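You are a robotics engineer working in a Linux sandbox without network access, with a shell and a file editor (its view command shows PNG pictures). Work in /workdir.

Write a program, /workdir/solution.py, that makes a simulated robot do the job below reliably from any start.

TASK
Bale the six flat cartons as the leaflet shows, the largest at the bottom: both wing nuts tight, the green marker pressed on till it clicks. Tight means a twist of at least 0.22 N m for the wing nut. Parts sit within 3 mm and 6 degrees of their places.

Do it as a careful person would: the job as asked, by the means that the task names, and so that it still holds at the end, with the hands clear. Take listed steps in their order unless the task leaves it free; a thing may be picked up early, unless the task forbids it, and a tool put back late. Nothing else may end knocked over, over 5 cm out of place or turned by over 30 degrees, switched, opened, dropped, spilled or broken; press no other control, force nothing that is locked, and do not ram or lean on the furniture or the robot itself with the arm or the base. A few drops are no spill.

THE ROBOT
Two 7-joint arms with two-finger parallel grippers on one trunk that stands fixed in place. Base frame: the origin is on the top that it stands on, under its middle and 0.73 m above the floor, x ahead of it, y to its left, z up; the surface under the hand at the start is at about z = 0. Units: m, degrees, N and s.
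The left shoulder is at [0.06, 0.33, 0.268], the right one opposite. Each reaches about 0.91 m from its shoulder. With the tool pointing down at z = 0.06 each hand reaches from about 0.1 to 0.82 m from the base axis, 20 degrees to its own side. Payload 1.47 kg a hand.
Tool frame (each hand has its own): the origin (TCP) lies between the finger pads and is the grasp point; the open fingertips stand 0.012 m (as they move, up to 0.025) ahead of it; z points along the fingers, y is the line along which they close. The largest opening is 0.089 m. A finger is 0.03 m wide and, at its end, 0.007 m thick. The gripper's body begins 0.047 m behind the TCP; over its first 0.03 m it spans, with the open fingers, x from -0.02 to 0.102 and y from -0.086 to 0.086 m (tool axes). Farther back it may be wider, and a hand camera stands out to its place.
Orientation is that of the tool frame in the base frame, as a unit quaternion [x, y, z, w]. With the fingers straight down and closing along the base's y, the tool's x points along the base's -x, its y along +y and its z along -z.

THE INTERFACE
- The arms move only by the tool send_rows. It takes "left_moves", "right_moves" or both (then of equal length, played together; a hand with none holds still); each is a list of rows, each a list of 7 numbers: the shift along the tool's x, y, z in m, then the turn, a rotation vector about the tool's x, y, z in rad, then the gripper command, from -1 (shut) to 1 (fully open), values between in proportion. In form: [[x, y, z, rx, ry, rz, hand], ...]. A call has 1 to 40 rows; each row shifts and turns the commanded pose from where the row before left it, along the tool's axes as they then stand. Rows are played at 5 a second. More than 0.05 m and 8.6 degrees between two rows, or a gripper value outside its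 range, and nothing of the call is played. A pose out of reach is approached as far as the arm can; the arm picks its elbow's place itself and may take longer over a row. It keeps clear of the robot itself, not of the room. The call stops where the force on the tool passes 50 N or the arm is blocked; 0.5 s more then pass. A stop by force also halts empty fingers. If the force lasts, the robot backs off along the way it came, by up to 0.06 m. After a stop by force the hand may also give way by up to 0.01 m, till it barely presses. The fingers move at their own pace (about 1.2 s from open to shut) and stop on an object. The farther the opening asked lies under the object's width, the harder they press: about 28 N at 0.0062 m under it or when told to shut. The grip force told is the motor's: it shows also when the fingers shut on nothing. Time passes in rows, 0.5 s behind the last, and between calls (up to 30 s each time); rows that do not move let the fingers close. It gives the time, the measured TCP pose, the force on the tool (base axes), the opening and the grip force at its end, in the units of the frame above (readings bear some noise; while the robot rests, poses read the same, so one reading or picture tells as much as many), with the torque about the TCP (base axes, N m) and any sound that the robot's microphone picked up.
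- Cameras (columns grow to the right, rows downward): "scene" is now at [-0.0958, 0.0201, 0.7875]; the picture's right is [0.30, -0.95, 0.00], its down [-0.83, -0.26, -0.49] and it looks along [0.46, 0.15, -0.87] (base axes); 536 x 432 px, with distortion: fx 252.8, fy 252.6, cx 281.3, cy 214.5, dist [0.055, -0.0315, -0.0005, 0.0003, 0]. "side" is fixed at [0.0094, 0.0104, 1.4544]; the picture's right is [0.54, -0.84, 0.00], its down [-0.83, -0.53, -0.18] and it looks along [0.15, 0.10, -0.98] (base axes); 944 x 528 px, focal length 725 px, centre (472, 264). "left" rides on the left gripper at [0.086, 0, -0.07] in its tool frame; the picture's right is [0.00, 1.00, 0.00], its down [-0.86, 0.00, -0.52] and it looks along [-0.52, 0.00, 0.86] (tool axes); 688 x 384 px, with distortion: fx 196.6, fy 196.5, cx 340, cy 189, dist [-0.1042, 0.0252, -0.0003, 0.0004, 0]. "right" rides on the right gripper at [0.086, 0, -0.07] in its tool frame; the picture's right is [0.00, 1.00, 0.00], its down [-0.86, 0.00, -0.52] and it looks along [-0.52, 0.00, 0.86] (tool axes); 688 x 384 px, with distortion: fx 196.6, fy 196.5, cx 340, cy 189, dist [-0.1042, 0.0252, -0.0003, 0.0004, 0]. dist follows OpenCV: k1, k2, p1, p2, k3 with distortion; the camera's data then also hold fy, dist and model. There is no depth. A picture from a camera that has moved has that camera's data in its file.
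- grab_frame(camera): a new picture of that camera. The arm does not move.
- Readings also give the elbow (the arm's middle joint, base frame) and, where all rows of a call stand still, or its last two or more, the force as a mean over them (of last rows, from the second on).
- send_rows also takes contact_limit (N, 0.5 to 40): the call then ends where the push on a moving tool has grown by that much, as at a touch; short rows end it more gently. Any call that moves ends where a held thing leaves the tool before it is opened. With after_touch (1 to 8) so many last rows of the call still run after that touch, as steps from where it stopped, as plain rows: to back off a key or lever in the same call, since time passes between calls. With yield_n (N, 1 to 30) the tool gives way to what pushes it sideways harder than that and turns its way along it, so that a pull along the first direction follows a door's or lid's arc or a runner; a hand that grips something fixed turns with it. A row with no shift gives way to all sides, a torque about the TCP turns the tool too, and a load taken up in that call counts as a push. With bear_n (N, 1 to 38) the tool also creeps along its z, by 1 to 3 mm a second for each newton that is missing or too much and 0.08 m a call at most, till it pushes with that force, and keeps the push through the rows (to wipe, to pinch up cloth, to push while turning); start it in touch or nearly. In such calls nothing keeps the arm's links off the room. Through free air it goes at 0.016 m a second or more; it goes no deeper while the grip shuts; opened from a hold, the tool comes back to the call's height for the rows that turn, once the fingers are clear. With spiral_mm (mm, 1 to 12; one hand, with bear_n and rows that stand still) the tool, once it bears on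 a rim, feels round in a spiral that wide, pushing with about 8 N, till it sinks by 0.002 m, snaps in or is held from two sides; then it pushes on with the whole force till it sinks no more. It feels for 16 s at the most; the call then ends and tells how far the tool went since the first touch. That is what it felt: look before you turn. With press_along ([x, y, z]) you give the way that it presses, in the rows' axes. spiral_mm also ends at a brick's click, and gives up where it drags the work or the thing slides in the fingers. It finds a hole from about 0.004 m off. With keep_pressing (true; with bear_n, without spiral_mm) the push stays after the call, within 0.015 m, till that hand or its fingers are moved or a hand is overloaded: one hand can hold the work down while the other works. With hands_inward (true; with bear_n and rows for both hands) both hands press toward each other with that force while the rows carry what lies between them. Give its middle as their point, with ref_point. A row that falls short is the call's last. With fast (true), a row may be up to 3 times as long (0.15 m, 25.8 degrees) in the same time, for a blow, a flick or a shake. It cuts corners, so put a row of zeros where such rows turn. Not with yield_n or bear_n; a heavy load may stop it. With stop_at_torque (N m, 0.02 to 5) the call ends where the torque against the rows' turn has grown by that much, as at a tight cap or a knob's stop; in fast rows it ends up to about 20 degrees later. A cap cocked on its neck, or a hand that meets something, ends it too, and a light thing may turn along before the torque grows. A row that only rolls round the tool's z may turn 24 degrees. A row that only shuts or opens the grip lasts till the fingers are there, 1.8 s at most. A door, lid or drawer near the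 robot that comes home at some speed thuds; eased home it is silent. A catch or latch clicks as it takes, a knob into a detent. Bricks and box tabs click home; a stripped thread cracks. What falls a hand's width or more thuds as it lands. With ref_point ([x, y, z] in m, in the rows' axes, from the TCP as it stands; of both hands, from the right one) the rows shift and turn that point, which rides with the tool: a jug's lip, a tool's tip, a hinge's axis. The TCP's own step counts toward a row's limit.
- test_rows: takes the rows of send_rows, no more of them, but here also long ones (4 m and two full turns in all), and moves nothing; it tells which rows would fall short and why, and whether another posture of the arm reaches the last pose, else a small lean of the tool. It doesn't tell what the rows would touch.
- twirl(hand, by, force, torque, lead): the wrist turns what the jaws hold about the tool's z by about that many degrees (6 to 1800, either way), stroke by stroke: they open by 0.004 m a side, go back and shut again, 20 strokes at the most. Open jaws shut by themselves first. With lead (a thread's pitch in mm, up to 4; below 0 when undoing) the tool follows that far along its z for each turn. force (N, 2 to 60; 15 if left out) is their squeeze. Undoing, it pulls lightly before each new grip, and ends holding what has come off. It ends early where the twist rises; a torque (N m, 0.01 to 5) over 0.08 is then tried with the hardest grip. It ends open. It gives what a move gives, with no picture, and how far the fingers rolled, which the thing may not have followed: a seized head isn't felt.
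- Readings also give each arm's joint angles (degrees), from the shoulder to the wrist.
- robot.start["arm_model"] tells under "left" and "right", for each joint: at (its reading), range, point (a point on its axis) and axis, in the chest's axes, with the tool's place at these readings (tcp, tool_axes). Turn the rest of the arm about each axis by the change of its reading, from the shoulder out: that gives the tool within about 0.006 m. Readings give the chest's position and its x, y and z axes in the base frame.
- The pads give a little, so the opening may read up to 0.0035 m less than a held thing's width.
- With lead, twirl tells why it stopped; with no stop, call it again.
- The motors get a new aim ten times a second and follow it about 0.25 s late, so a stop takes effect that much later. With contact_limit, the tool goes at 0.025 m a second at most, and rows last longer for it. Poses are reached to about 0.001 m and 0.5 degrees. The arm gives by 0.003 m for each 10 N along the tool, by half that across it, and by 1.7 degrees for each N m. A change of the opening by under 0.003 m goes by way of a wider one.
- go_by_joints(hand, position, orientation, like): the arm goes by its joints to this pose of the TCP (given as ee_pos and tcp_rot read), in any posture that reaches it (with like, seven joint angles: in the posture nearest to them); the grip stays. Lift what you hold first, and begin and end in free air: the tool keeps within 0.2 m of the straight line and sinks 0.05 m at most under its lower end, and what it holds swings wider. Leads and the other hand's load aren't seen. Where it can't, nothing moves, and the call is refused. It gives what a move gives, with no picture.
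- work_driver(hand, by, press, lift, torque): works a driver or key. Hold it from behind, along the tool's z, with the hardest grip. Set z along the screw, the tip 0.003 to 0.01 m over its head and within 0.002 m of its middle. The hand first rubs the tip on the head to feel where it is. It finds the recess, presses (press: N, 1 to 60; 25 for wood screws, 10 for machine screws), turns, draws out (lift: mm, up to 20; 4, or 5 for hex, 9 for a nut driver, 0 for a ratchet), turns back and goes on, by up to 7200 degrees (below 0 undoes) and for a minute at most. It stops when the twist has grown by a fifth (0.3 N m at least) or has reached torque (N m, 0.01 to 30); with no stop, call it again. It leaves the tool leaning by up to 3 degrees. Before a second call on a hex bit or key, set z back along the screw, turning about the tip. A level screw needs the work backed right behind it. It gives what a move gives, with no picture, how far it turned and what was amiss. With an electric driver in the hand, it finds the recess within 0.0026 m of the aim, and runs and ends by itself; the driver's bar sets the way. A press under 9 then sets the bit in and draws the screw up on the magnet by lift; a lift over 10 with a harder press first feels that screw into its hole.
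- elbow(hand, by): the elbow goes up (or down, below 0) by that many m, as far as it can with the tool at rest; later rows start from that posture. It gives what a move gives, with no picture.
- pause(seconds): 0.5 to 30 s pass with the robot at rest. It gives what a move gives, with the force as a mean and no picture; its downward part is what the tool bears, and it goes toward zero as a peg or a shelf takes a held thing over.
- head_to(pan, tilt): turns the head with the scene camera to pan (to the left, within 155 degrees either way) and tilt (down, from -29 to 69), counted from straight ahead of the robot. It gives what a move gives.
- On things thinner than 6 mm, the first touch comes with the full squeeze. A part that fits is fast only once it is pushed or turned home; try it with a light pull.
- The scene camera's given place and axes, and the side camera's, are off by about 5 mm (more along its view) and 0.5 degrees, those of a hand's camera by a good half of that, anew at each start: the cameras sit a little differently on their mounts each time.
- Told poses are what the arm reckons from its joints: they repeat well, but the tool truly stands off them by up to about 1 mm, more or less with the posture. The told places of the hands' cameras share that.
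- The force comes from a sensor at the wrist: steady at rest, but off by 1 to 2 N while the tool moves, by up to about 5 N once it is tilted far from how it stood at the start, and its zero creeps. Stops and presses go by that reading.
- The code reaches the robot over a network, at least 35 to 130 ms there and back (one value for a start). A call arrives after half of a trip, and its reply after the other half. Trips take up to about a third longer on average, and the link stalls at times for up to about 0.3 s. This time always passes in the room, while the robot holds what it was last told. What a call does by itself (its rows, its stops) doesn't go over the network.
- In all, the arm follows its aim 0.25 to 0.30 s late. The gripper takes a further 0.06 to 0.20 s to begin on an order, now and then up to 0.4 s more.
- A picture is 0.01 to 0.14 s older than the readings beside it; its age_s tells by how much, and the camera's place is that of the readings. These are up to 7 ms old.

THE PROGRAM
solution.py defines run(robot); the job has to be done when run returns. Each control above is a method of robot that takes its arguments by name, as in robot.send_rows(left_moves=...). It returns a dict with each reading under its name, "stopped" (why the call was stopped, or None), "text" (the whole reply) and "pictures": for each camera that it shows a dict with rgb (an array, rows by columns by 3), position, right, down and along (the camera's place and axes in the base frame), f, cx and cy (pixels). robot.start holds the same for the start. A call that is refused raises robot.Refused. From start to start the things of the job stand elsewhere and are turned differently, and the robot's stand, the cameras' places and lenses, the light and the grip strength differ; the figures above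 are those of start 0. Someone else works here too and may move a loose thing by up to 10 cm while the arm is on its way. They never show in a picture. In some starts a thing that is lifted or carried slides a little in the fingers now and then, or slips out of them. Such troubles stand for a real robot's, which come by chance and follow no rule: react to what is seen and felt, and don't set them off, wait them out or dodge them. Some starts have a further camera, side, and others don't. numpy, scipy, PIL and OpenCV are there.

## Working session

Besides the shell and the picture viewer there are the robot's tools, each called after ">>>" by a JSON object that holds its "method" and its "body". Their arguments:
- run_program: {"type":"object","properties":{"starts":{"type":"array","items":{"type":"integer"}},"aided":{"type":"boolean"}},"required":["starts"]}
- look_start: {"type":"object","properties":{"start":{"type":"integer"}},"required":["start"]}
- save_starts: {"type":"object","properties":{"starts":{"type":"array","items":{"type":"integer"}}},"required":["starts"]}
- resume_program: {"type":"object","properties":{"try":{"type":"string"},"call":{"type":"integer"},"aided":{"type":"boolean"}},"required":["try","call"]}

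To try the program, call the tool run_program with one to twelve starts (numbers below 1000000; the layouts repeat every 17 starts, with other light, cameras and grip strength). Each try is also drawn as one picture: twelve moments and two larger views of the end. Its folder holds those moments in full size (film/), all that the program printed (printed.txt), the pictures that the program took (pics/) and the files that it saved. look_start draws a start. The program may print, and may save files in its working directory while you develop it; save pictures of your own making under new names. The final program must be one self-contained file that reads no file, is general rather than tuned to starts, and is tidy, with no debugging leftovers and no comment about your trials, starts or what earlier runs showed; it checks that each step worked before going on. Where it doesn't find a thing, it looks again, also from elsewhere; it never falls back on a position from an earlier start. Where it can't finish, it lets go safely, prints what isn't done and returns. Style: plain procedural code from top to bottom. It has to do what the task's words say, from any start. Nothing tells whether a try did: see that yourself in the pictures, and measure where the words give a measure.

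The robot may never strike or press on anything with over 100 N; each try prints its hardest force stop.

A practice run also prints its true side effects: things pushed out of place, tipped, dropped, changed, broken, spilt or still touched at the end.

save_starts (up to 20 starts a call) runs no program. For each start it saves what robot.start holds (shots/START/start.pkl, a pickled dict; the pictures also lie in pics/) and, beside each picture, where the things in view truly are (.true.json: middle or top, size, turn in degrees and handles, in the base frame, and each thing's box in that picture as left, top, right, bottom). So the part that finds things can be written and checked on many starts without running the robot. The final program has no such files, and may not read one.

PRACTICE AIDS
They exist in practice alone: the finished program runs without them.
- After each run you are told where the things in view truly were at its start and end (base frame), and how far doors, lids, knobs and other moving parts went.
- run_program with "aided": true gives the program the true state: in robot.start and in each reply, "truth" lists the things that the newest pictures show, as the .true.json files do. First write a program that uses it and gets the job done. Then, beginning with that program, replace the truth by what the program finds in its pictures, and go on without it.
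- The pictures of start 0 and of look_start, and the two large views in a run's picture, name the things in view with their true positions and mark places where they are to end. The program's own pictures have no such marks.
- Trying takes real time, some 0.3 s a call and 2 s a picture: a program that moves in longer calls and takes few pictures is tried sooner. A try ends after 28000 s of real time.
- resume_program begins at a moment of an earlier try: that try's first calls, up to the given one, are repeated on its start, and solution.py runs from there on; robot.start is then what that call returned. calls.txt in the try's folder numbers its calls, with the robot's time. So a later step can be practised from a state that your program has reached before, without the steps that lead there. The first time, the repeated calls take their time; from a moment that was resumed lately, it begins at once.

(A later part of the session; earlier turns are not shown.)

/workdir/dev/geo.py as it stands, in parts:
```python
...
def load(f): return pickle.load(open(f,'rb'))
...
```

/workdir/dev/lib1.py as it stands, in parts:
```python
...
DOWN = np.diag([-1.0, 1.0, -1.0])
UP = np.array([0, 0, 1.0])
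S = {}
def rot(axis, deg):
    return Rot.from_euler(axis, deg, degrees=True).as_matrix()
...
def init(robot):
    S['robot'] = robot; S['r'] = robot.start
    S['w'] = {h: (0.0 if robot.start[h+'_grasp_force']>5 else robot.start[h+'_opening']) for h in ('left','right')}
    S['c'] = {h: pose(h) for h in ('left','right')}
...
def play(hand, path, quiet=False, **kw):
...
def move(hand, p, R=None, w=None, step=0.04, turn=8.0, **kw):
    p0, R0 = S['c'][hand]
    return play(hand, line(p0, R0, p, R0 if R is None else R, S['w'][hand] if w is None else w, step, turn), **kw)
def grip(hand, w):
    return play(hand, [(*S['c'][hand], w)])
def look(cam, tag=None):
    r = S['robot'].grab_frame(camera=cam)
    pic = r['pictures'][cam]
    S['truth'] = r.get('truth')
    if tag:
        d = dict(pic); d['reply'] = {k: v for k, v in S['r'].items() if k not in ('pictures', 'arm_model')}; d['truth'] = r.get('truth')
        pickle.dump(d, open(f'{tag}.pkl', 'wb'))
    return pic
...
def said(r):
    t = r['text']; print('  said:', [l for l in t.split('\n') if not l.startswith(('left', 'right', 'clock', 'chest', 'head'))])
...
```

>>> {"method": "resume_program", "body": {"try": "011_start0", "call": 207, "aided": true}}

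```text
start 0: the program ran to its end; ended at 357 s after 9 calls; force stops 0; side effects: none; picture: runs/012_start0/film.png
truly, at the start (base frame, m): guide post middle [0.221, -0.111, 0.043], turned 90.0 degrees; guide post middle [0.269, -0.111, 0.043], turned 90.0 degrees; guide post middle [0.221, -0.159, 0.043], turned 90.0 degrees; guide post middle [0.269, -0.159, 0.043], turned 90.0 degrees; large flat carton middle [0.315, 0.522, 0.098], turned 0.0 degrees; large flat carton middle [0.315, 0.454, 0.098], turned 0.0 degrees; medium flat carton middle [0.315, 0.492, 0.086], turned 0.0 degrees; medium flat carton middle [0.315, 0.39, 0.086], turned 0.0 degrees; small flat carton middle [0.315, 0.424, 0.073], turned 0.0 degrees; small flat carton middle [0.315, 0.356, 0.073], turned 0.0 degrees; press bar middle [0.239, -0.042, 0.014], turned 5.0 degrees; wing nut middle [0.348, -0.128, 0.012], turned -134.0 degrees; wing nut middle [0.431, -0.255, 0.012], turned -138.0 degrees; bale marker middle [0.528, -0.097, 0.009], turned -40.0 degrees; leaflet middle [0.569, 0.198, 0.133], turned -95.0 degrees
truly, at the end (base frame, m): guide post middle [0.214, 0.21, 0.043], turned 104.0 degrees; guide post middle [0.417, 0.21, 0.043], turned 90.0 degrees; guide post middle [0.214, 0.09, 0.043], turned 90.0 degrees; guide post middle [0.417, 0.09, 0.043], turned 90.0 degrees; large flat carton middle [0.314, 0.15, 0.031], turned -90.0 degrees; large flat carton middle [0.312, 0.155, 0.024], turned -90.0 degrees; medium flat carton middle [0.315, 0.148, 0.044], turned -91.0 degrees; medium flat carton middle [0.315, 0.151, 0.037], turned -89.0 degrees; small flat carton middle [0.314, 0.15, 0.058], turned -89.0 degrees; small flat carton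 middle [0.314, 0.149, 0.051], turned -90.0 degrees; press bar middle [0.237, -0.042, 0.014], turned 5.0 degrees; wing nut middle [0.348, -0.128, 0.012], turned -134.0 degrees; wing nut middle [0.431, -0.255, 0.012], turned -138.0 degrees; bale marker middle [0.528, -0.097, 0.009], turned -40.0 degrees; green return box lid flap middle [0.33, -0.375, 0.002], turned to -0.0 degrees (shut 90.0, open 0.0); leaflet middle [0.569, 0.198, 0.133], turned -95.0 degrees
truly, parts that move: green return box lid flap turns from 90 (shut) to 0 (open) degrees: -0 at the start, -0 to -0 on the way, -0 at the end
    [([0.239, -0.042, 0.014], 5.0, 0)] [-0.2, 0.7, 0.2] [-0.09, -0.04, 0.01] 0.0499 0.0287
r [ 0.2598 -0.0407  0.0287] e [0.1 0.2 0. ] [ 0.1 -0.3 -0. ] F [-0.2, 1.1, 0.8] w 0.0319 J [ 45   3  10 153  -1  24  51]  350.1
    [([0.239, -0.043, 0.014], 5.0, 0)] [-0.2, 1.1, 0.8] [-0.06, -0.05, 0.06] 0.0319 0.0287
    [([0.238, -0.042, 0.015], 5.0, 0)] [-0.2, 0.9, -2.7] [-0.13, -0.1, 0.0] 0.0319 0.0296
    [([0.238, -0.042, 0.027], 5.0, 0)] [-0.4, 0.6, -3.1] [-0.09, -0.11, 0.0] 0.0319 0.0414
    [([0.237, -0.043, 0.044], 5.0, 0)] [-0.3, 0.8, -3.3] [-0.12, -0.11, 0.0] 0.0319 0.059
    [([0.237, -0.042, 0.014], 5.0, 0)] [0.2, 0.7, -0.2] [-0.1, 0.02, 0.0] 0.0185 0.0898
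r [ 0.2577 -0.0398  0.0921] e [ -1.2   0.5 -27.9] [ 0.1 -0.3 -0. ] F [-0.3, 0.5, 0.0] w 0.0 J [ 45  -9  11 152   3  37  48] stopped in row 2 (right hand): the held thing left the tool; the comma 355.3
    [([0.237, -0.042, 0.014], 5.0, 0)] [-0.3, 0.5, 0.0] [-0.08, -0.04, -0.01] 0.0 0.0921
    [([0.237, -0.042, 0.014], 5.0, 0)] [-0.3, 0.9, -0.1] [-0.12, -0.03, 0.0] 0.0 0.1598
```

```bash
cd /workdir
cat > dev/e11.py <<'EOF'
B = np.array([0.315, 0.150])
def tb(name, tag=''):
    t = S['r']['truth']; t = t['things'] if isinstance(t, dict) else t
    print('  ', tag, [(x['centre'], x['yaw'], x['tilt']) for x in t if name in x['name']], S['r']['right_contact_force'], S['r']['right_moment'], S['r']['right_opening'], S['r']['right_ee_pos'][2])
def run(robot):
    init(robot)
    look('right')
    d = rot('z', 5) @ [1, 0, 0]
    c = np.array([0.237, -0.042, 0]) + 0.02 * d
    grip('right', 0.05)
    move('right', c + 0.0275 * UP, quiet=True)
    grip('right', 0)
    move('right', c + 0.16 * UP, quiet=True); tb('bar')
    if S['r']['right_opening'] < 0.02: return
    R = rot('z', -90) @ DOWN
    t = np.array([*B, 0]) + [0, 0.02, 0]
    move('right', t + 0.16 * UP, R); look('right', 'bar2'); tb('bar')
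    if S['r']['right_opening'] < 0.02: return
    move('right', t + 0.136 * UP, R); look('right', 'bar3'); tb('bar')
    r = move('right', t + 0.08 * UP, R, step=0.005, contact_limit=8); look('right', 'bar4'); tb('bar')
EOF
cat dev/lib1.py dev/e11.py > solution.py; tail -1 runs/012_start0/calls.txt
```

```text
216 357.3 s send_rows
```

>>> {"method": "resume_program", "body": {"try": "012_start0", "call": 216, "aided": true}}

```text
start 0: the program ran to its end; ended at 371 s after 11 calls; force stops 0; side effects: bale bar is still touched; picture: runs/013_start0/film.png
truly, at the start (base frame, m): guide post middle [0.221, -0.111, 0.043], turned 90.0 degrees; guide post middle [0.269, -0.111, 0.043], turned 90.0 degrees; guide post middle [0.221, -0.159, 0.043], turned 90.0 degrees; guide post middle [0.269, -0.159, 0.043], turned 90.0 degrees; large flat carton middle [0.315, 0.522, 0.098], turned 0.0 degrees; large flat carton middle [0.315, 0.454, 0.098], turned 0.0 degrees; medium flat carton middle [0.315, 0.492, 0.086], turned 0.0 degrees; medium flat carton middle [0.315, 0.39, 0.086], turned 0.0 degrees; small flat carton middle [0.315, 0.424, 0.073], turned 0.0 degrees; small flat carton middle [0.315, 0.356, 0.073], turned 0.0 degrees; press bar middle [0.239, -0.042, 0.014], turned 5.0 degrees; wing nut middle [0.348, -0.128, 0.012], turned -134.0 degrees; wing nut middle [0.431, -0.255, 0.012], turned -138.0 degrees; bale marker middle [0.528, -0.097, 0.009], turned -40.0 degrees; leaflet middle [0.569, 0.198, 0.133], turned -95.0 degrees
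truly, at the end (base frame, m): guide post middle [0.214, 0.21, 0.043], turned 104.0 degrees; guide post middle [0.417, 0.21, 0.043], turned 90.0 degrees; guide post middle [0.214, 0.09, 0.043], turned 90.0 degrees; guide post middle [0.417, 0.09, 0.043], turned 90.0 degrees; large flat carton middle [0.314, 0.15, 0.03], turned -90.0 degrees; large flat carton middle [0.312, 0.155, 0.024], turned -90.0 degrees; medium flat carton middle [0.315, 0.149, 0.044], turned -91.0 degrees; medium flat carton middle [0.315, 0.151, 0.037], turned -89.0 degrees; small flat carton middle [0.314, 0.151, 0.058], turned -89.0 degrees; small flat carton middle [0.314, 0.149, 0.051], turned -90.0 degrees; press bar middle [0.315, 0.151, 0.076], turned 90.0 degrees; wing nut middle [0.348, -0.128, 0.012], turned -134.0 degrees; wing nut middle [0.431, -0.255, 0.012], turned -138.0 degrees; bale marker middle [0.528, -0.097, 0.009], turned -40.0 degrees; leaflet middle [0.569, 0.198, 0.133], turned -95.0 degrees
truly, parts that move: green return box lid flap turns from 90 (shut) to 0 (open) degrees: -0 at the start, -0 to -0 on the way, -0 at the end
r [ 0.2579 -0.041   0.1879] e [-1.1 -0.4  0. ] [0. 0. 0.] F [0.0, 1.0, -0.1] w 0.0497 J [ 45 -21  10 144   4  56  47]  358.7
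r [ 0.2555 -0.0398  0.0268] e [-0.5  0.5  0.3] [-0.   0.1 -0. ] F [-0.5, 0.4, -0.1] w 0.0319 J [ 43   3  13 154  -2  23  52]  361.8
    [([0.237, -0.043, 0.147], 5.0, 0)] [-0.2, 0.5, -3.2] [-0.07, -0.09, 0.0] 0.0319 0.16
r [0.3151 0.1701 0.16  ] e [0.1 0.1 0. ] [ 0.1  0.2 -0.1] F [-0.1, 0.6, -3.2] w 0.0319 J [ 50  22  15 101  -6  58 -23]  366.1
    [([0.315, 0.15, 0.147], 90.0, 0)] [-0.1, 0.6, -3.2] [-0.02, -0.02, 0.01] 0.0319 0.16
r [0.3153 0.1703 0.1373] e [0.3 0.3 1.3] [ 0.3  0.2 -0.2] F [0.0, 0.9, -2.7] w 0.0319 J [ 50  23  15 103  -7  55 -22]  367.2
    [([0.315, 0.15, 0.124], 90.0, 0)] [0.0, 0.9, -2.7] [-0.08, 0.0, -0.01] 0.0319 0.1373
r [0.315  0.1714 0.0892] e [0.  1.4 9.2] [ 0.  -0.2 -0.1] F [-0.3, 0.8, -0.8] w 0.0319 J [ 51  28  14 105  -9  49 -21] stopped in row 12 (right hand): the force on the tool changed by as mu 370.4
    [([0.315, 0.151, 0.076], 90.0, 0)] [-0.3, 0.8, -0.8] [-0.12, -0.03, 0.03] 0.0319 0.0892
```

```bash
cd /workdir
cat > dev/e12.py <<'EOF'
B = np.array([0.315, 0.150])
def tb(name, tag=''):
    t = S['r']['truth']; t = t['things'] if isinstance(t, dict) else t
    print('  ', tag, [(x['centre'], x['yaw'], x['tilt']) for x in t if name in x['name'] and x['centre'][2] > 0.02], S['r']['right_contact_force'], S['r']['right_moment'], S['r']['right_opening'], S['r']['right_ee_pos'], S['r']['right_joint angles'][6], S['r']['stopped'])
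def turn(hand, deg, dz=0, w=None, per=22, **kw):
    p, R = S['c'][hand]; n = int(np.ceil(abs(deg) / per)); w = S['w'][hand] if w is None else w
    return play(hand, [(p - UP * dz * i / n, rot('z', -deg * i / n) @ R, w) for i in range(1, n + 1)], quiet=True, **kw)
def run(robot):
    init(robot)
    grip('right', 0.05)
    move('right', S['c']['right'][0] + 0.08 * UP, quiet=True)
    c = np.array([0.348, -0.128, 0])
    move('right', c + 0.17 * UP, rot('z', -134) @ DOWN, w=0.04, quiet=True)
    for k in range(3):
        move('right', c + 0.0275 * UP, w=0.04, quiet=True); look('right', 'nut0')
        grip('right', 0); look('right', 'nut1')
        move('right', c + 0.16 * UP, quiet=True); tb('nut')
        if S['r']['right_opening'] > 0.015: break
    s = np.array([0.315, 0.03, 0])
    move('right', s + 0.16 * UP, rot('z', 0) @ DOWN, quiet=True); look('right', 'nut2'); tb('nut')
    move('right', s + 0.136 * UP, quiet=True); look('right', 'nut3'); tb('nut')
    move('right', s + 0.11 * UP, step=0.003, contact_limit=4); look('right', 'nut4'); tb('nut')
    for k in range(4):
        r = turn('right', 75, bear_n=4); said(r); tb('nut')
    look('right', 'nut5')
    move('right', S['c']['right'][0] + 0.004 * UP, step=0.002, contact_limit=4); tb('nut')
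EOF
cat dev/lib1.py dev/e12.py > solution.py; tail -1 runs/013_start0/calls.txt
```

```text
227 370.5 s grab_frame
```

>>> {"method": "resume_program", "body": {"try": "013_start0", "call": 227, "aided": true}}

```text
start 0: the program ran to its end; ended at 395 s after 20 calls; force stops 0; side effects: bale nut0 is still touched; picture: runs/014_start0/film.png
truly, at the start (base frame, m): guide post middle [0.221, -0.111, 0.043], turned 90.0 degrees; guide post middle [0.269, -0.111, 0.043], turned 90.0 degrees; guide post middle [0.221, -0.159, 0.043], turned 90.0 degrees; guide post middle [0.269, -0.159, 0.043], turned 90.0 degrees; large flat carton middle [0.315, 0.522, 0.098], turned 0.0 degrees; large flat carton middle [0.315, 0.454, 0.098], turned 0.0 degrees; medium flat carton middle [0.315, 0.492, 0.086], turned 0.0 degrees; medium flat carton middle [0.315, 0.39, 0.086], turned 0.0 degrees; small flat carton middle [0.315, 0.424, 0.073], turned 0.0 degrees; small flat carton middle [0.315, 0.356, 0.073], turned 0.0 degrees; press bar middle [0.239, -0.042, 0.014], turned 5.0 degrees; wing nut middle [0.348, -0.128, 0.012], turned -134.0 degrees; wing nut middle [0.431, -0.255, 0.012], turned -138.0 degrees; bale marker middle [0.528, -0.097, 0.009], turned -40.0 degrees; leaflet middle [0.569, 0.198, 0.133], turned -95.0 degrees
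truly, at the end (base frame, m): guide post middle [0.214, 0.21, 0.043], turned 104.0 degrees; guide post middle [0.417, 0.21, 0.043], turned 90.0 degrees; guide post middle [0.214, 0.09, 0.043], turned 90.0 degrees; guide post middle [0.417, 0.09, 0.043], turned 90.0 degrees; large flat carton middle [0.314, 0.15, 0.03], turned -90.0 degrees; large flat carton middle [0.312, 0.155, 0.023], turned -90.0 degrees; medium flat carton middle [0.315, 0.149, 0.044], turned -91.0 degrees; medium flat carton middle [0.315, 0.151, 0.037], turned -89.0 degrees; small flat carton middle [0.314, 0.151, 0.058], turned -89.0 degrees; small flat carton middle [0.315, 0.149, 0.051], turned -90.0 degrees; press bar middle [0.315, 0.15, 0.075], turned 90.0 degrees; wing nut middle [0.315, 0.031, 0.096], turned 62.0 degrees; wing nut middle [0.431, -0.255, 0.012], turned -138.0 degrees; bale marker middle [0.528, -0.097, 0.009], turned -40.0 degrees; leaflet middle [0.569, 0.198, 0.133], turned -95.0 degrees; green return box lid flap middle [0.33, -0.375, 0.002], turned to -0.0 degrees (shut 90.0, open 0.0)
truly, parts that move: green return box lid flap turns from 90 (shut) to 0 (open) degrees: -0 at the start, -0 to -0 on the way, -0 at the end; green return box lid turns from 90 (shut) to 0 (open) degrees: -0 at the start, -0 to -0 on the way, -0 at the end
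r [0.3153 0.1703 0.0894] e [ 0.2 -0.9  0.3] [0. 0. 0.] F [-0.1, 0.8, -0.1] w 0.0497 J [ 50  27  14 105  -9  48 -21]  371.7
r [ 0.3477 -0.1273  0.0275] e [-0.3  0.7  0. ] [0.  0.3 0.1] F [-0.2, 0.9, 0.0] w 0.0187 J [ 31   3   4 153   0  24 -11]  378.0
    [([0.348, -0.128, 0.144], -134.0, 0)] [0.1, 0.7, -0.4] [-0.11, 0.01, 0.0] 0.0187 [0.3482, -0.1275, 0.1601] -11.6 None
    [([0.315, 0.03, 0.144], 0.0, 1)] [-0.1, 0.6, -0.3] [-0.08, -0.01, 0.0] 0.0187 [0.3148, 0.0305, 0.1602] -125.4 None
    [([0.316, 0.03, 0.12], 0.0, 1)] [0.1, 1.0, 0.2] [-0.14, 0.01, 0.01] 0.0187 [0.3158, 0.0301, 0.1366] -125.3 None
r [0.3153 0.0315 0.1133] e [0.3 1.5 3.3] [ 0.1  0.5 -0.3] F [-0.2, 1.1, 0.7] w 0.0187 J [  50    5    4  132    0   44 -125] stopped in row 9 (right hand): the force on the tool changed by as muc 387.2
    [([0.315, 0.031, 0.097], 0.0, 0)] [-0.2, 1.1, 0.7] [0.01, 0.01, 0.02] 0.0187 [0.3153, 0.0315, 0.1133] -125.1 stopped in row 9 (right hand): the force on the tool changed by as much as was asked; the commanded pose now lies on the row's line, as far along as the tool got
  said: ['stops so far: 2, the hardest at 50 N']
    [([0.315, 0.031, 0.097], -75.0, 0)] [-1.5, 2.7, 2.1] [-0.04, 0.0, 0.01] 0.0187 [0.3151, 0.0312, 0.1126] -50.4 None
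  said: ['stops so far: 2, the hardest at 50 N']
    [([0.315, 0.031, 0.096], -149.0, 0)] [-3.9, 1.2, 5.1] [-0.18, 0.02, 0.04] 0.0187 [0.3144, 0.0313, 0.1124] 24.5 None
  said: ['stops so far: 2, the hardest at 50 N']
    [([0.315, 0.031, 0.096], 136.0, 0)] [-1.4, 4.8, 1.9] [-0.11, 0.05, 0.05] 0.0187 [0.3145, 0.0318, 0.1121] 99.3 None
  said: ['stops so far: 2, the hardest at 50 N']
    [([0.315, 0.031, 0.096], 62.0, 0)] [-2.0, 2.1, 4.0] [-0.07, 0.03, 0.04] 0.0187 [0.315, 0.0319, 0.1118] 174.2 None
r [0.315  0.0318 0.1118] e [ 0.5  0.  -4.3] [ 0.3  0.2 -0.3] F [-0.6, 4.0, -0.1] w 0.0187 J [ 58   5  -3 132   1  43 174] stopped in row 3 (right hand): the force on the tool changed by as muc 394.6
    [([0.315, 0.031, 0.096], 62.0, 0)] [-0.6, 4.0, -0.1] [-0.07, -0.04, 0.01] 0.0187 [0.315, 0.0318, 0.1118] 174.3 stopped in row 3 (right hand): the force on the tool changed by as much as was asked; the commanded pose now lies on the row's line, as far along as the tool got
```

```bash
cd /workdir; ls dev runs; cat dev/lib1.py
```

```text
dev:
a1.py
a2.py
a3.py
a4.py
cal0.npy
e1.py
e10.py
e11.py
e12.py
e2.py
e3.py
e4.py
e5.py
e6.py
e7.py
e8.py
e9.py
geo.py
kin.py
lib0.py
lib1.py
mont.py

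runs:
002_start0
003_start0
004_start0
005_start0
006_start0
007_start0
008_start0
009_start0
010_start0
011_start0
012_start0
013_start0
014_start0
import numpy as np, cv2, pickle
from scipy.spatial.transform import Rotation as Rot
np.set_printoptions(precision=4, suppress=True, linewidth=200)
DOWN = np.diag([-1.0, 1.0, -1.0])
UP = np.array([0, 0, 1.0])
S = {}
def rot(axis, deg):
    return Rot.from_euler(axis, deg, degrees=True).as_matrix()
def pose(hand):
    r = S['r']
    return np.array(r[hand + '_ee_pos']), Rot.from_quat(r[hand + '_tcp_rot']).as_matrix()
def init(robot):
    S['robot'] = robot; S['r'] = robot.start
    S['w'] = {h: (0.0 if robot.start[h+'_grasp_force']>5 else robot.start[h+'_opening']) for h in ('left','right')}
    S['c'] = {h: pose(h) for h in ('left','right')}
def reach(w):
    return 0.012 + np.sqrt(0.055**2 - (w / 2 - 0.0089)**2) - 0.0420
def gcmd(w): return float(np.clip(w / 0.0444 - 1, -1, 1))
def play(hand, path, quiet=False, **kw):
    while path:
        part, path = path[:40], path[40:]
        p0, R0 = S['c'][hand]; rows = []; start = p0
        for p, R, w in part:
            rows.append([float(v) for v in (*(R0.T @ (p - p0)), *Rot.from_matrix(R0.T @ R).as_rotvec(), gcmd(w))]); p0, R0 = p, R
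        r = S['r'] = S['robot'].send_rows(**{hand + '_moves': rows}, **kw)
        S['w'][hand] = w
        q, Q = pose(hand); e = q - p0; a = np.degrees(Rot.from_matrix(Q @ R0.T).as_rotvec())
        S['c'][hand] = (q if r['stopped'] or np.linalg.norm(e) > 0.0013 else p0, Q if np.linalg.norm(a) > 0.6 else R0)
        if r['stopped']: break
    if not quiet or r['stopped']:
        print(hand[0], q, 'e', (e * 1000).round(1), a.round(1), 'F', r[hand + '_contact_force'], 'w', r[hand+'_opening'], 'J', np.round(r[hand+'_joint angles']).astype(int), (r['stopped'] or '')[:70], r['clock'])
    return r
def line(p0, R0, p, R, w, step=0.04, turn=8.0):
    p = np.asarray(p, float); v = Rot.from_matrix(R0.T @ R).as_rotvec()
    n = int(max(1, np.ceil(np.linalg.norm(p - p0) / step), np.ceil(np.degrees(np.linalg.norm(v)) / turn)))
    return [(p0 + (p - p0) * i / n, R0 @ Rot.from_rotvec(v * i / n).as_matrix(), w) for i in range(1, n + 1)]
def move(hand, p, R=None, w=None, step=0.04, turn=8.0, **kw):
    p0, R0 = S['c'][hand]
    return play(hand, line(p0, R0, p, R0 if R is None else R, S['w'][hand] if w is None else w, step, turn), **kw)
def grip(hand, w):
    return play(hand, [(*S['c'][hand], w)])
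def look(cam, tag=None):
    r = S['robot'].grab_frame(camera=cam)
    pic = r['pictures'][cam]
    S['truth'] = r.get('truth')
    if tag:
        d = dict(pic); d['reply'] = {k: v for k, v in S['r'].items() if k not in ('pictures', 'arm_model')}; d['truth'] = r.get('truth')
        pickle.dump(d, open(f'{tag}.pkl', 'wb'))
    return pic
def things(name):
    t = S['truth']; t = t['things'] if isinstance(t, dict) else t
    return [x for x in t if name in x['name']]
def tr(name):
    for x in things(name): print('   T', x['name'], x['centre'], x['yaw'], x['tilt'], x['foot_top_z'])
def said(r):
    t = r['text']; print('  said:', [l for l in t.split('\n') if not l.startswith(('left', 'right', 'clock', 'chest', 'head'))])
def jump(hand, p, R, like):
    r = S['r'] = S['robot'].go_by_joints(hand=hand, position=[float(v) for v in p], orientation=[float(v) for v in Rot.from_matrix(R).as_quat()], like=[float(v) for v in like])
    S['c'][hand] = pose(hand)
    print('jump', pose(hand)[0], r[hand + '_joint angles'], r['stopped'], r['clock'])
```

```bash
cd /workdir; cat dev/e12.py; cat dev/geo.py; cat dev/kin.py; cat dev/mont.py; cat runs/014_start0/printed.txt | tail -50; tail -30 runs/014_start0/calls.txt
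```

```text
B = np.array([0.315, 0.150])
def tb(name, tag=''):
    t = S['r']['truth']; t = t['things'] if isinstance(t, dict) else t
    print('  ', tag, [(x['centre'], x['yaw'], x['tilt']) for x in t if name in x['name'] and x['centre'][2] > 0.02], S['r']['right_contact_force'], S['r']['right_moment'], S['r']['right_opening'], S['r']['right_ee_pos'], S['r']['right_joint angles'][6], S['r']['stopped'])
def turn(hand, deg, dz=0, w=None, per=22, **kw):
    p, R = S['c'][hand]; n = int(np.ceil(abs(deg) / per)); w = S['w'][hand] if w is None else w
    return play(hand, [(p - UP * dz * i / n, rot('z', -deg * i / n) @ R, w) for i in range(1, n + 1)], quiet=True, **kw)
def run(robot):
    init(robot)
    grip('right', 0.05)
    move('right', S['c']['right'][0] + 0.08 * UP, quiet=True)
    c = np.array([0.348, -0.128, 0])
    move('right', c + 0.17 * UP, rot('z', -134) @ DOWN, w=0.04, quiet=True)
    for k in range(3):
        move('right', c + 0.0275 * UP, w=0.04, quiet=True); look('right', 'nut0')
        grip('right', 0); look('right', 'nut1')
        move('right', c + 0.16 * UP, quiet=True); tb('nut')
        if S['r']['right_opening'] > 0.015: break
    s = np.array([0.315, 0.03, 0])
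    move('right', s + 0.16 * UP, rot('z', 0) @ DOWN, quiet=True); look('right', 'nut2'); tb('nut')
    move('right', s + 0.136 * UP, quiet=True); look('right', 'nut3'); tb('nut')
    move('right', s + 0.11 * UP, step=0.003, contact_limit=4); look('right', 'nut4'); tb('nut')
    for k in range(4):
        r = turn('right', 75, bear_n=4); said(r); tb('nut')
    look('right', 'nut5')
    move('right', S['c']['right'][0] + 0.004 * UP, step=0.002, contact_limit=4); tb('nut')
import numpy as np, cv2, pickle
from scipy.spatial.transform import Rotation as Rot
from scipy.optimize import least_squares
np.set_printoptions(precision=4, suppress=True, linewidth=200)
def load(f): return pickle.load(open(f,'rb'))
def cam(p):
    R=np.array([p['right'],p['down'],p['along']],float).T
    return np.array(p['position'],float),R
def proj(p,X,c=None,R=None):
    if c is None: c,R=cam(p)
    q=(np.asarray(X,float)-c)@R
    x,y=q[...,0]/q[...,2],q[...,1]/q[...,2]
    k1,k2,p1,p2,k3=p.get('dist',[0]*5)
    r2=x*x+y*y; g=1+k1*r2+k2*r2*r2+k3*r2**3
    return np.stack([p['f']*(x*g+2*p1*x*y+p2*(r2+2*x*x))+p['cx'],p.get('fy',p['f'])*(y*g+p1*(r2+2*y*y)+2*p2*x*y)+p['cy']],-1)
def ray(p,uv):
    uv=np.asarray(uv,float); xd=(uv[...,0]-p['cx'])/p['f']; yd=(uv[...,1]-p['cy'])/p.get('fy',p['f'])
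    k1,k2,p1,p2,k3=p.get('dist',[0]*5); x,y=xd.copy(),yd.copy()
    for _ in range(40):
        r2=x*x+y*y; g=1+k1*r2+k2*r2*r2
        x=(xd-2*p1*x*y-p2*(r2+2*x*x))/g; y=(yd-p1*(r2+2*y*y)-2*p2*x*y)/g
    return np.stack([x,y,np.ones_like(x)],-1)@cam(p)[1].T
def onplane(p,uv,z):
    d=ray(p,uv); c=cam(p)[0]; return c+d*((z-c[2])/d[...,2])[...,None]
def ortho(p,x0,x1,y0,y1,z,res=0.0005):
    xs=np.arange(x1,x0,-res); ys=np.arange(y1,y0,-res)
    X=np.stack([*np.meshgrid(xs,ys,indexing='ij'),np.full((len(xs),len(ys)),z)],-1)
    uv=proj(p,X).astype(np.float32)
    return cv2.remap(p['rgb'],uv[...,0],uv[...,1],cv2.INTER_CUBIC),xs,ys
def toolcam(p,hand):
    r=p['reply']
def tri(ps,uvs):
    A=np.zeros((3,3));b=np.zeros(3)
    for p,uv in zip(ps,uvs):
        d=ray(p,uv); d/=np.linalg.norm(d); M=np.eye(3)-np.outer(d,d); A+=M; b+=M@cam(p)[0]
    X=np.linalg.solve(A,b); return X,[ (proj(p,X)-uv).round(1).tolist() for p,uv in zip(ps,uvs)]
import numpy as np, pickle
from scipy.spatial.transform import Rotation as Rot
from scipy.optimize import least_squares
np.set_printoptions(precision=3, suppress=True, linewidth=200)
M=pickle.load(open('/workdir/shots/0/start.pkl','rb'))['arm_model']
DOWN=np.diag([-1.,1,-1])
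def rot(a,d): return Rot.from_euler(a,d,degrees=True).as_matrix()
def fk(h,q):
    m=M[h]; R=np.eye(3); t=np.array([0,0,0.268]); pts=[]
    for i in range(7):
        p=np.array(m['point'][i]); pts.append(R@p+t)
        Q=Rot.from_rotvec(np.array(m['axis'][i])*np.radians(q[i]-m['at'][i])).as_matrix()
        t=t+R@(p-Q@p); R=R@Q
    return R@np.array(m['tcp'])+t,R@np.array(m['tool_axes']).T,np.array(pts)
def ik(h,p,R,q0=None,j3=0):
    s=1 if h=='right' else -1
    j1=s*np.degrees(np.arctan2(p[1]+s*0.33,p[0]-0.06))
    yaw=np.degrees(np.arctan2(-R[1,0],-R[0,0]))
    if q0 is None: q0=[j1,0,0,130,0,50,(j1-s*yaw)%360-180]
    def f(q):
        a,A,_=fk(h,q); return np.r_[(a-p)*100,Rot.from_matrix(A@R.T).as_rotvec()*20,(q[2]-j3)*0.002]
    r=least_squares(f,q0,bounds=np.array(M[h]['range']).T+[[-20],[20]])
    return r.x,np.abs(r.fun[:6]).max()/100,fk(h,r.x)[2]
if __name__=='__main__':
    print(fk('left',[0]*7)); 
    for yaw in (90,-90):
      for yb in (0.05,0.15,0.3):
        for p,pitch in (((0.34,yb,0.29),50),((0.34,yb,0.16),50),((0.36,yb,0.06),62)):
            q,e,pts=ik('left',np.array(p),rot('y',90-pitch)@rot('z',yaw)@DOWN); print(yaw,p,pitch,q.round(),round(e,4),'elb',pts[3],'wr',pts[4])
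    for y in (0.256,0.42,0.67):
        for z in (0.14,0.37):
            q,e,pts=ik('left',np.array([0.315,y,z]),rot('z',180)@DOWN); print(y,z,q.round(),round(e,4),'elb',pts[3],'wr',pts[4])
    for p in ((0.221,-0.259,0.078),(0.171,-0.159,0.078),(0.159,-0.205,0.027),(0.209,-0.278,0.027),(0.417,0.36,0.078),(0.315,0.42,0.1),(0.645,-0.139,0.027),(0.108,0.113,0.027)):
        q,e,pts=ik('right',np.array(p),rot('z',-90)@DOWN); print(p,q.round(),round(e,4),'elb',pts[3],'wr',pts[4])
import sys,pickle,numpy as np,cv2
# usage: mont.py out cols scale [crop=x0,y0,x1,y1] files...
out,cols,sc=sys.argv[1],int(sys.argv[2]),float(sys.argv[3]); fs=sys.argv[4:]; crop=None
if fs[0].startswith('crop='): crop=[int(v) for v in fs[0][5:].split(',')]; fs=fs[1:]
ims=[]
for f in fs:
    im=pickle.load(open(f,'rb'))['rgb'][...,::-1] if f.endswith('.pkl') else cv2.imread(f)
    if crop: im=im[crop[1]:crop[3],crop[0]:crop[2]]
    im=cv2.resize(np.ascontiguousarray(im),None,fx=sc,fy=sc,interpolation=cv2.INTER_CUBIC if sc>1 else cv2.INTER_AREA)
    cv2.putText(im,f.split('/')[-1][:-4],(3,12),0,0.45,(0,255,255),1); ims.append(im)
H=max(i.shape[0] for i in ims); W=max(i.shape[1] for i in ims)
ims=[cv2.copyMakeBorder(i,0,H-i.shape[0],0,W-i.shape[1],0) for i in ims]
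while len(ims)%cols: ims.append(np.zeros_like(ims[0]))
cv2.imwrite('/workdir/pics/'+out+'.png',np.vstack([np.hstack(ims[i:i+cols]) for i in range(0,len(ims),cols)]))
r [0.3153 0.1703 0.0894] e [ 0.2 -0.9  0.3] [0. 0. 0.] F [-0.1, 0.8, -0.1] w 0.0497 J [ 50  27  14 105  -9  48 -21]  371.7
r [ 0.3477 -0.1273  0.0275] e [-0.3  0.7  0. ] [0.  0.3 0.1] F [-0.2, 0.9, 0.0] w 0.0187 J [ 31   3   4 153   0  24 -11]  378.0
    [([0.348, -0.128, 0.144], -134.0, 0)] [0.1, 0.7, -0.4] [-0.11, 0.01, 0.0] 0.0187 [0.3482, -0.1275, 0.1601] -11.6 None
    [([0.315, 0.03, 0.144], 0.0, 1)] [-0.1, 0.6, -0.3] [-0.08, -0.01, 0.0] 0.0187 [0.3148, 0.0305, 0.1602] -125.4 None
    [([0.316, 0.03, 0.12], 0.0, 1)] [0.1, 1.0, 0.2] [-0.14, 0.01, 0.01] 0.0187 [0.3158, 0.0301, 0.1366] -125.3 None
r [0.3153 0.0315 0.1133] e [0.3 1.5 3.3] [ 0.1  0.5 -0.3] F [-0.2, 1.1, 0.7] w 0.0187 J [  50    5    4  132    0   44 -125] stopped in row 9 (right hand): the force on the tool changed by as muc 387.2
    [([0.315, 0.031, 0.097], 0.0, 0)] [-0.2, 1.1, 0.7] [0.01, 0.01, 0.02] 0.0187 [0.3153, 0.0315, 0.1133] -125.1 stopped in row 9 (right hand): the force on the tool changed by as much as was asked; the commanded pose now lies on the row's line, as far along as the tool got
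  said: ['stops so far: 2, the hardest at 50 N']
    [([0.315, 0.031, 0.097], -75.0, 0)] [-1.5, 2.7, 2.1] [-0.04, 0.0, 0.01] 0.0187 [0.3151, 0.0312, 0.1126] -50.4 None
  said: ['stops so far: 2, the hardest at 50 N']
    [([0.315, 0.031, 0.096], -149.0, 0)] [-3.9, 1.2, 5.1] [-0.18, 0.02, 0.04] 0.0187 [0.3144, 0.0313, 0.1124] 24.5 None
  said: ['stops so far: 2, the hardest at 50 N']
    [([0.315, 0.031, 0.096], 136.0, 0)] [-1.4, 4.8, 1.9] [-0.11, 0.05, 0.05] 0.0187 [0.3145, 0.0318, 0.1121] 99.3 None
  said: ['stops so far: 2, the hardest at 50 N']
    [([0.315, 0.031, 0.096], 62.0, 0)] [-2.0, 2.1, 4.0] [-0.07, 0.03, 0.04] 0.0187 [0.315, 0.0319, 0.1118] 174.2 None
r [0.315  0.0318 0.1118] e [ 0.5  0.  -4.3] [ 0.3  0.2 -0.3] F [-0.6, 4.0, -0.1] w 0.0187 J [ 58   5  -3 132   1  43 174] stopped in row 3 (right hand): the force on the tool changed by as muc 394.6
    [([0.315, 0.031, 0.096], 62.0, 0)] [-0.6, 4.0, -0.1] [-0.07, -0.04, 0.01] 0.0187 [0.315, 0.0318, 0.1118] 174.3 stopped in row 3 (right hand): the force on the tool changed by as much as was asked; the commanded pose now lies on the row's line, as far along as the tool got
218 358.7 s send_rows
219 360.3 s send_rows
220 361.8 s send_rows
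221 363.3 s send_rows
222 366.1 s send_rows
223 366.2 s grab_frame
224 367.2 s send_rows
225 367.3 s grab_frame
226 370.4 s send_rows
227 370.5 s grab_frame
228 371.7 s send_rows
229 372.8 s send_rows
230 375.0 s send_rows
231 376.5 s send_rows
232 376.6 s grab_frame
233 378.0 s send_rows
234 378.1 s grab_frame
235 379.6 s send_rows
236 383.7 s send_rows
237 383.7 s grab_frame
238 384.6 s send_rows
239 384.6 s grab_frame
240 387.2 s send_rows
241 387.3 s grab_frame
242 388.7 s send_rows
243 390.1 s send_rows
244 391.8 s send_rows
245 393.3 s send_rows
246 393.3 s grab_frame
247 394.6 s send_rows
```

```bash
cd /workdir; python dev/mont.py m 2 1 runs/014_start0/nut*.pkl; ls runs/014_start0 runs/014_start0/film; python -c "
import json
d=json.load(open('shots/0/pics/000_right.true.json')) if 0 else None
"; ls shots/0/pics; cat shots/0/pics/*side.true.json | head -150
```

```text
runs/014_start0:
calls.txt
film
film.png
nut0.pkl
nut1.pkl
nut2.pkl
nut3.pkl
nut4.pkl
nut5.pkl
pics
printed.txt
solution.py

runs/014_start0/film:
00_355s.png
01_355s.png
02_355s.png
03_375s.png
04_375s.png
05_375s.png
06_375s.png
07_375s.png
08_375s.png
09_395s.png
10_395s.png
11_395s.png
000_left.json
000_left.png
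000_left.true.json
000_right.json
000_right.png
000_right.true.json
000_scene.json
000_scene.png
000_scene.true.json
000_side.json
000_side.png
000_side.true.json
{"time_s": 0.0, "things": [{"name": "guide post", "centre": [0.221, -0.111, 0.043], "size": [0.016, 0.016, 0.08], "yaw": 90.0, "tilt": 0, "foot_top_z": [0.003, 0.083], "box": [580, 336, 594, 348]}, {"name": "guide post", "centre": [0.269, -0.111, 0.043], "size": [0.016, 0.016, 0.08], "yaw": 90.0, "tilt": 0, "foot_top_z": [0.003, 0.083], "box": [593, 315, 607, 327]}, {"name": "guide post", "centre": [0.221, -0.159, 0.043], "size": [0.016, 0.016, 0.08], "yaw": 90.0, "tilt": 0, "foot_top_z": [0.003, 0.083], "box": [601, 350, 616, 361]}, {"name": "guide post", "centre": [0.269, -0.159, 0.043], "size": [0.016, 0.016, 0.08], "yaw": 90.0, "tilt": 0, "foot_top_z": [0.003, 0.083], "box": [614, 329, 629, 340]}, {"name": "large flat carton", "centre": [0.315, 0.522, 0.098], "size": [0.22, 0.18, 0.007], "yaw": 0.0, "tilt": 92, "foot_top_z": [0.008, 0.188], "box": [297, 91, 356, 183]}, {"name": "large flat carton", "centre": [0.315, 0.454, 0.098], "size": [0.22, 0.18, 0.007], "yaw": 0.0, "tilt": 92, "foot_top_z": [0.008, 0.188], "box": [327, 99, 401, 200]}, {"name": "medium flat carton", "centre": [0.315, 0.492, 0.086], "size": [0.19, 0.155, 0.007], "yaw": 0.0, "tilt": 90, "foot_top_z": [0.008, 0.163], "box": [317, 105, 376, 181]}, {"name": "medium flat carton", "centre": [0.315, 0.39, 0.086], "size": [0.19, 0.155, 0.007], "yaw": 0.0, "tilt": 90, "foot_top_z": [0.008, 0.163], "box": [362, 114, 424, 211]}, {"name": "small flat carton", "centre": [0.315, 0.424, 0.073], "size": [0.16, 0.13, 0.007], "yaw": 0.0, "tilt": 90, "foot_top_z": [0.008, 0.138], "box": [353, 112, 403, 196]}, {"name": "small flat carton", "centre": [0.315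, 0.356, 0.073], "size": [0.16, 0.13, 0.007], "yaw": 0.0, "tilt": 90, "foot_top_z": [0.008, 0.138], "box": [383, 130, 435, 214]}, {"name": "press bar", "centre": [0.239, -0.042, 0.014], "size": [0.27, 0.032, 0.028], "yaw": 5.0, "tilt": 0, "foot_top_z": [0.0, 0.028], "box": [521, 254, 595, 382]}, {"name": "wing nut", "centre": [0.348, -0.128, 0.012], "size": [0.046, 0.019, 0.023], "yaw": -134.0, "tilt": 0, "foot_top_z": [0.0, 0.023], "box": [618, 283, 629, 305]}, {"name": "wing nut", "centre": [0.431, -0.255, 0.012], "size": [0.046, 0.019, 0.023], "yaw": -138.0, "tilt": 0, "foot_top_z": [0.0, 0.023], "box": [693, 282, 704, 304]}, {"name": "bale marker", "centre": [0.528, -0.097, 0.009], "size": [0.028, 0.028, 0.018], "yaw": -40.0, "tilt": 0, "foot_top_z": [0.0, 0.018]}, {"name": "leaflet", "centre": [0.569, 0.198, 0.133], "size": [0.42, 0.193, 0.265], "yaw": -95.0, "tilt": 0, "foot_top_z": [0.0, 0.265], "box": [454, 0, 674, 204]}]}
```

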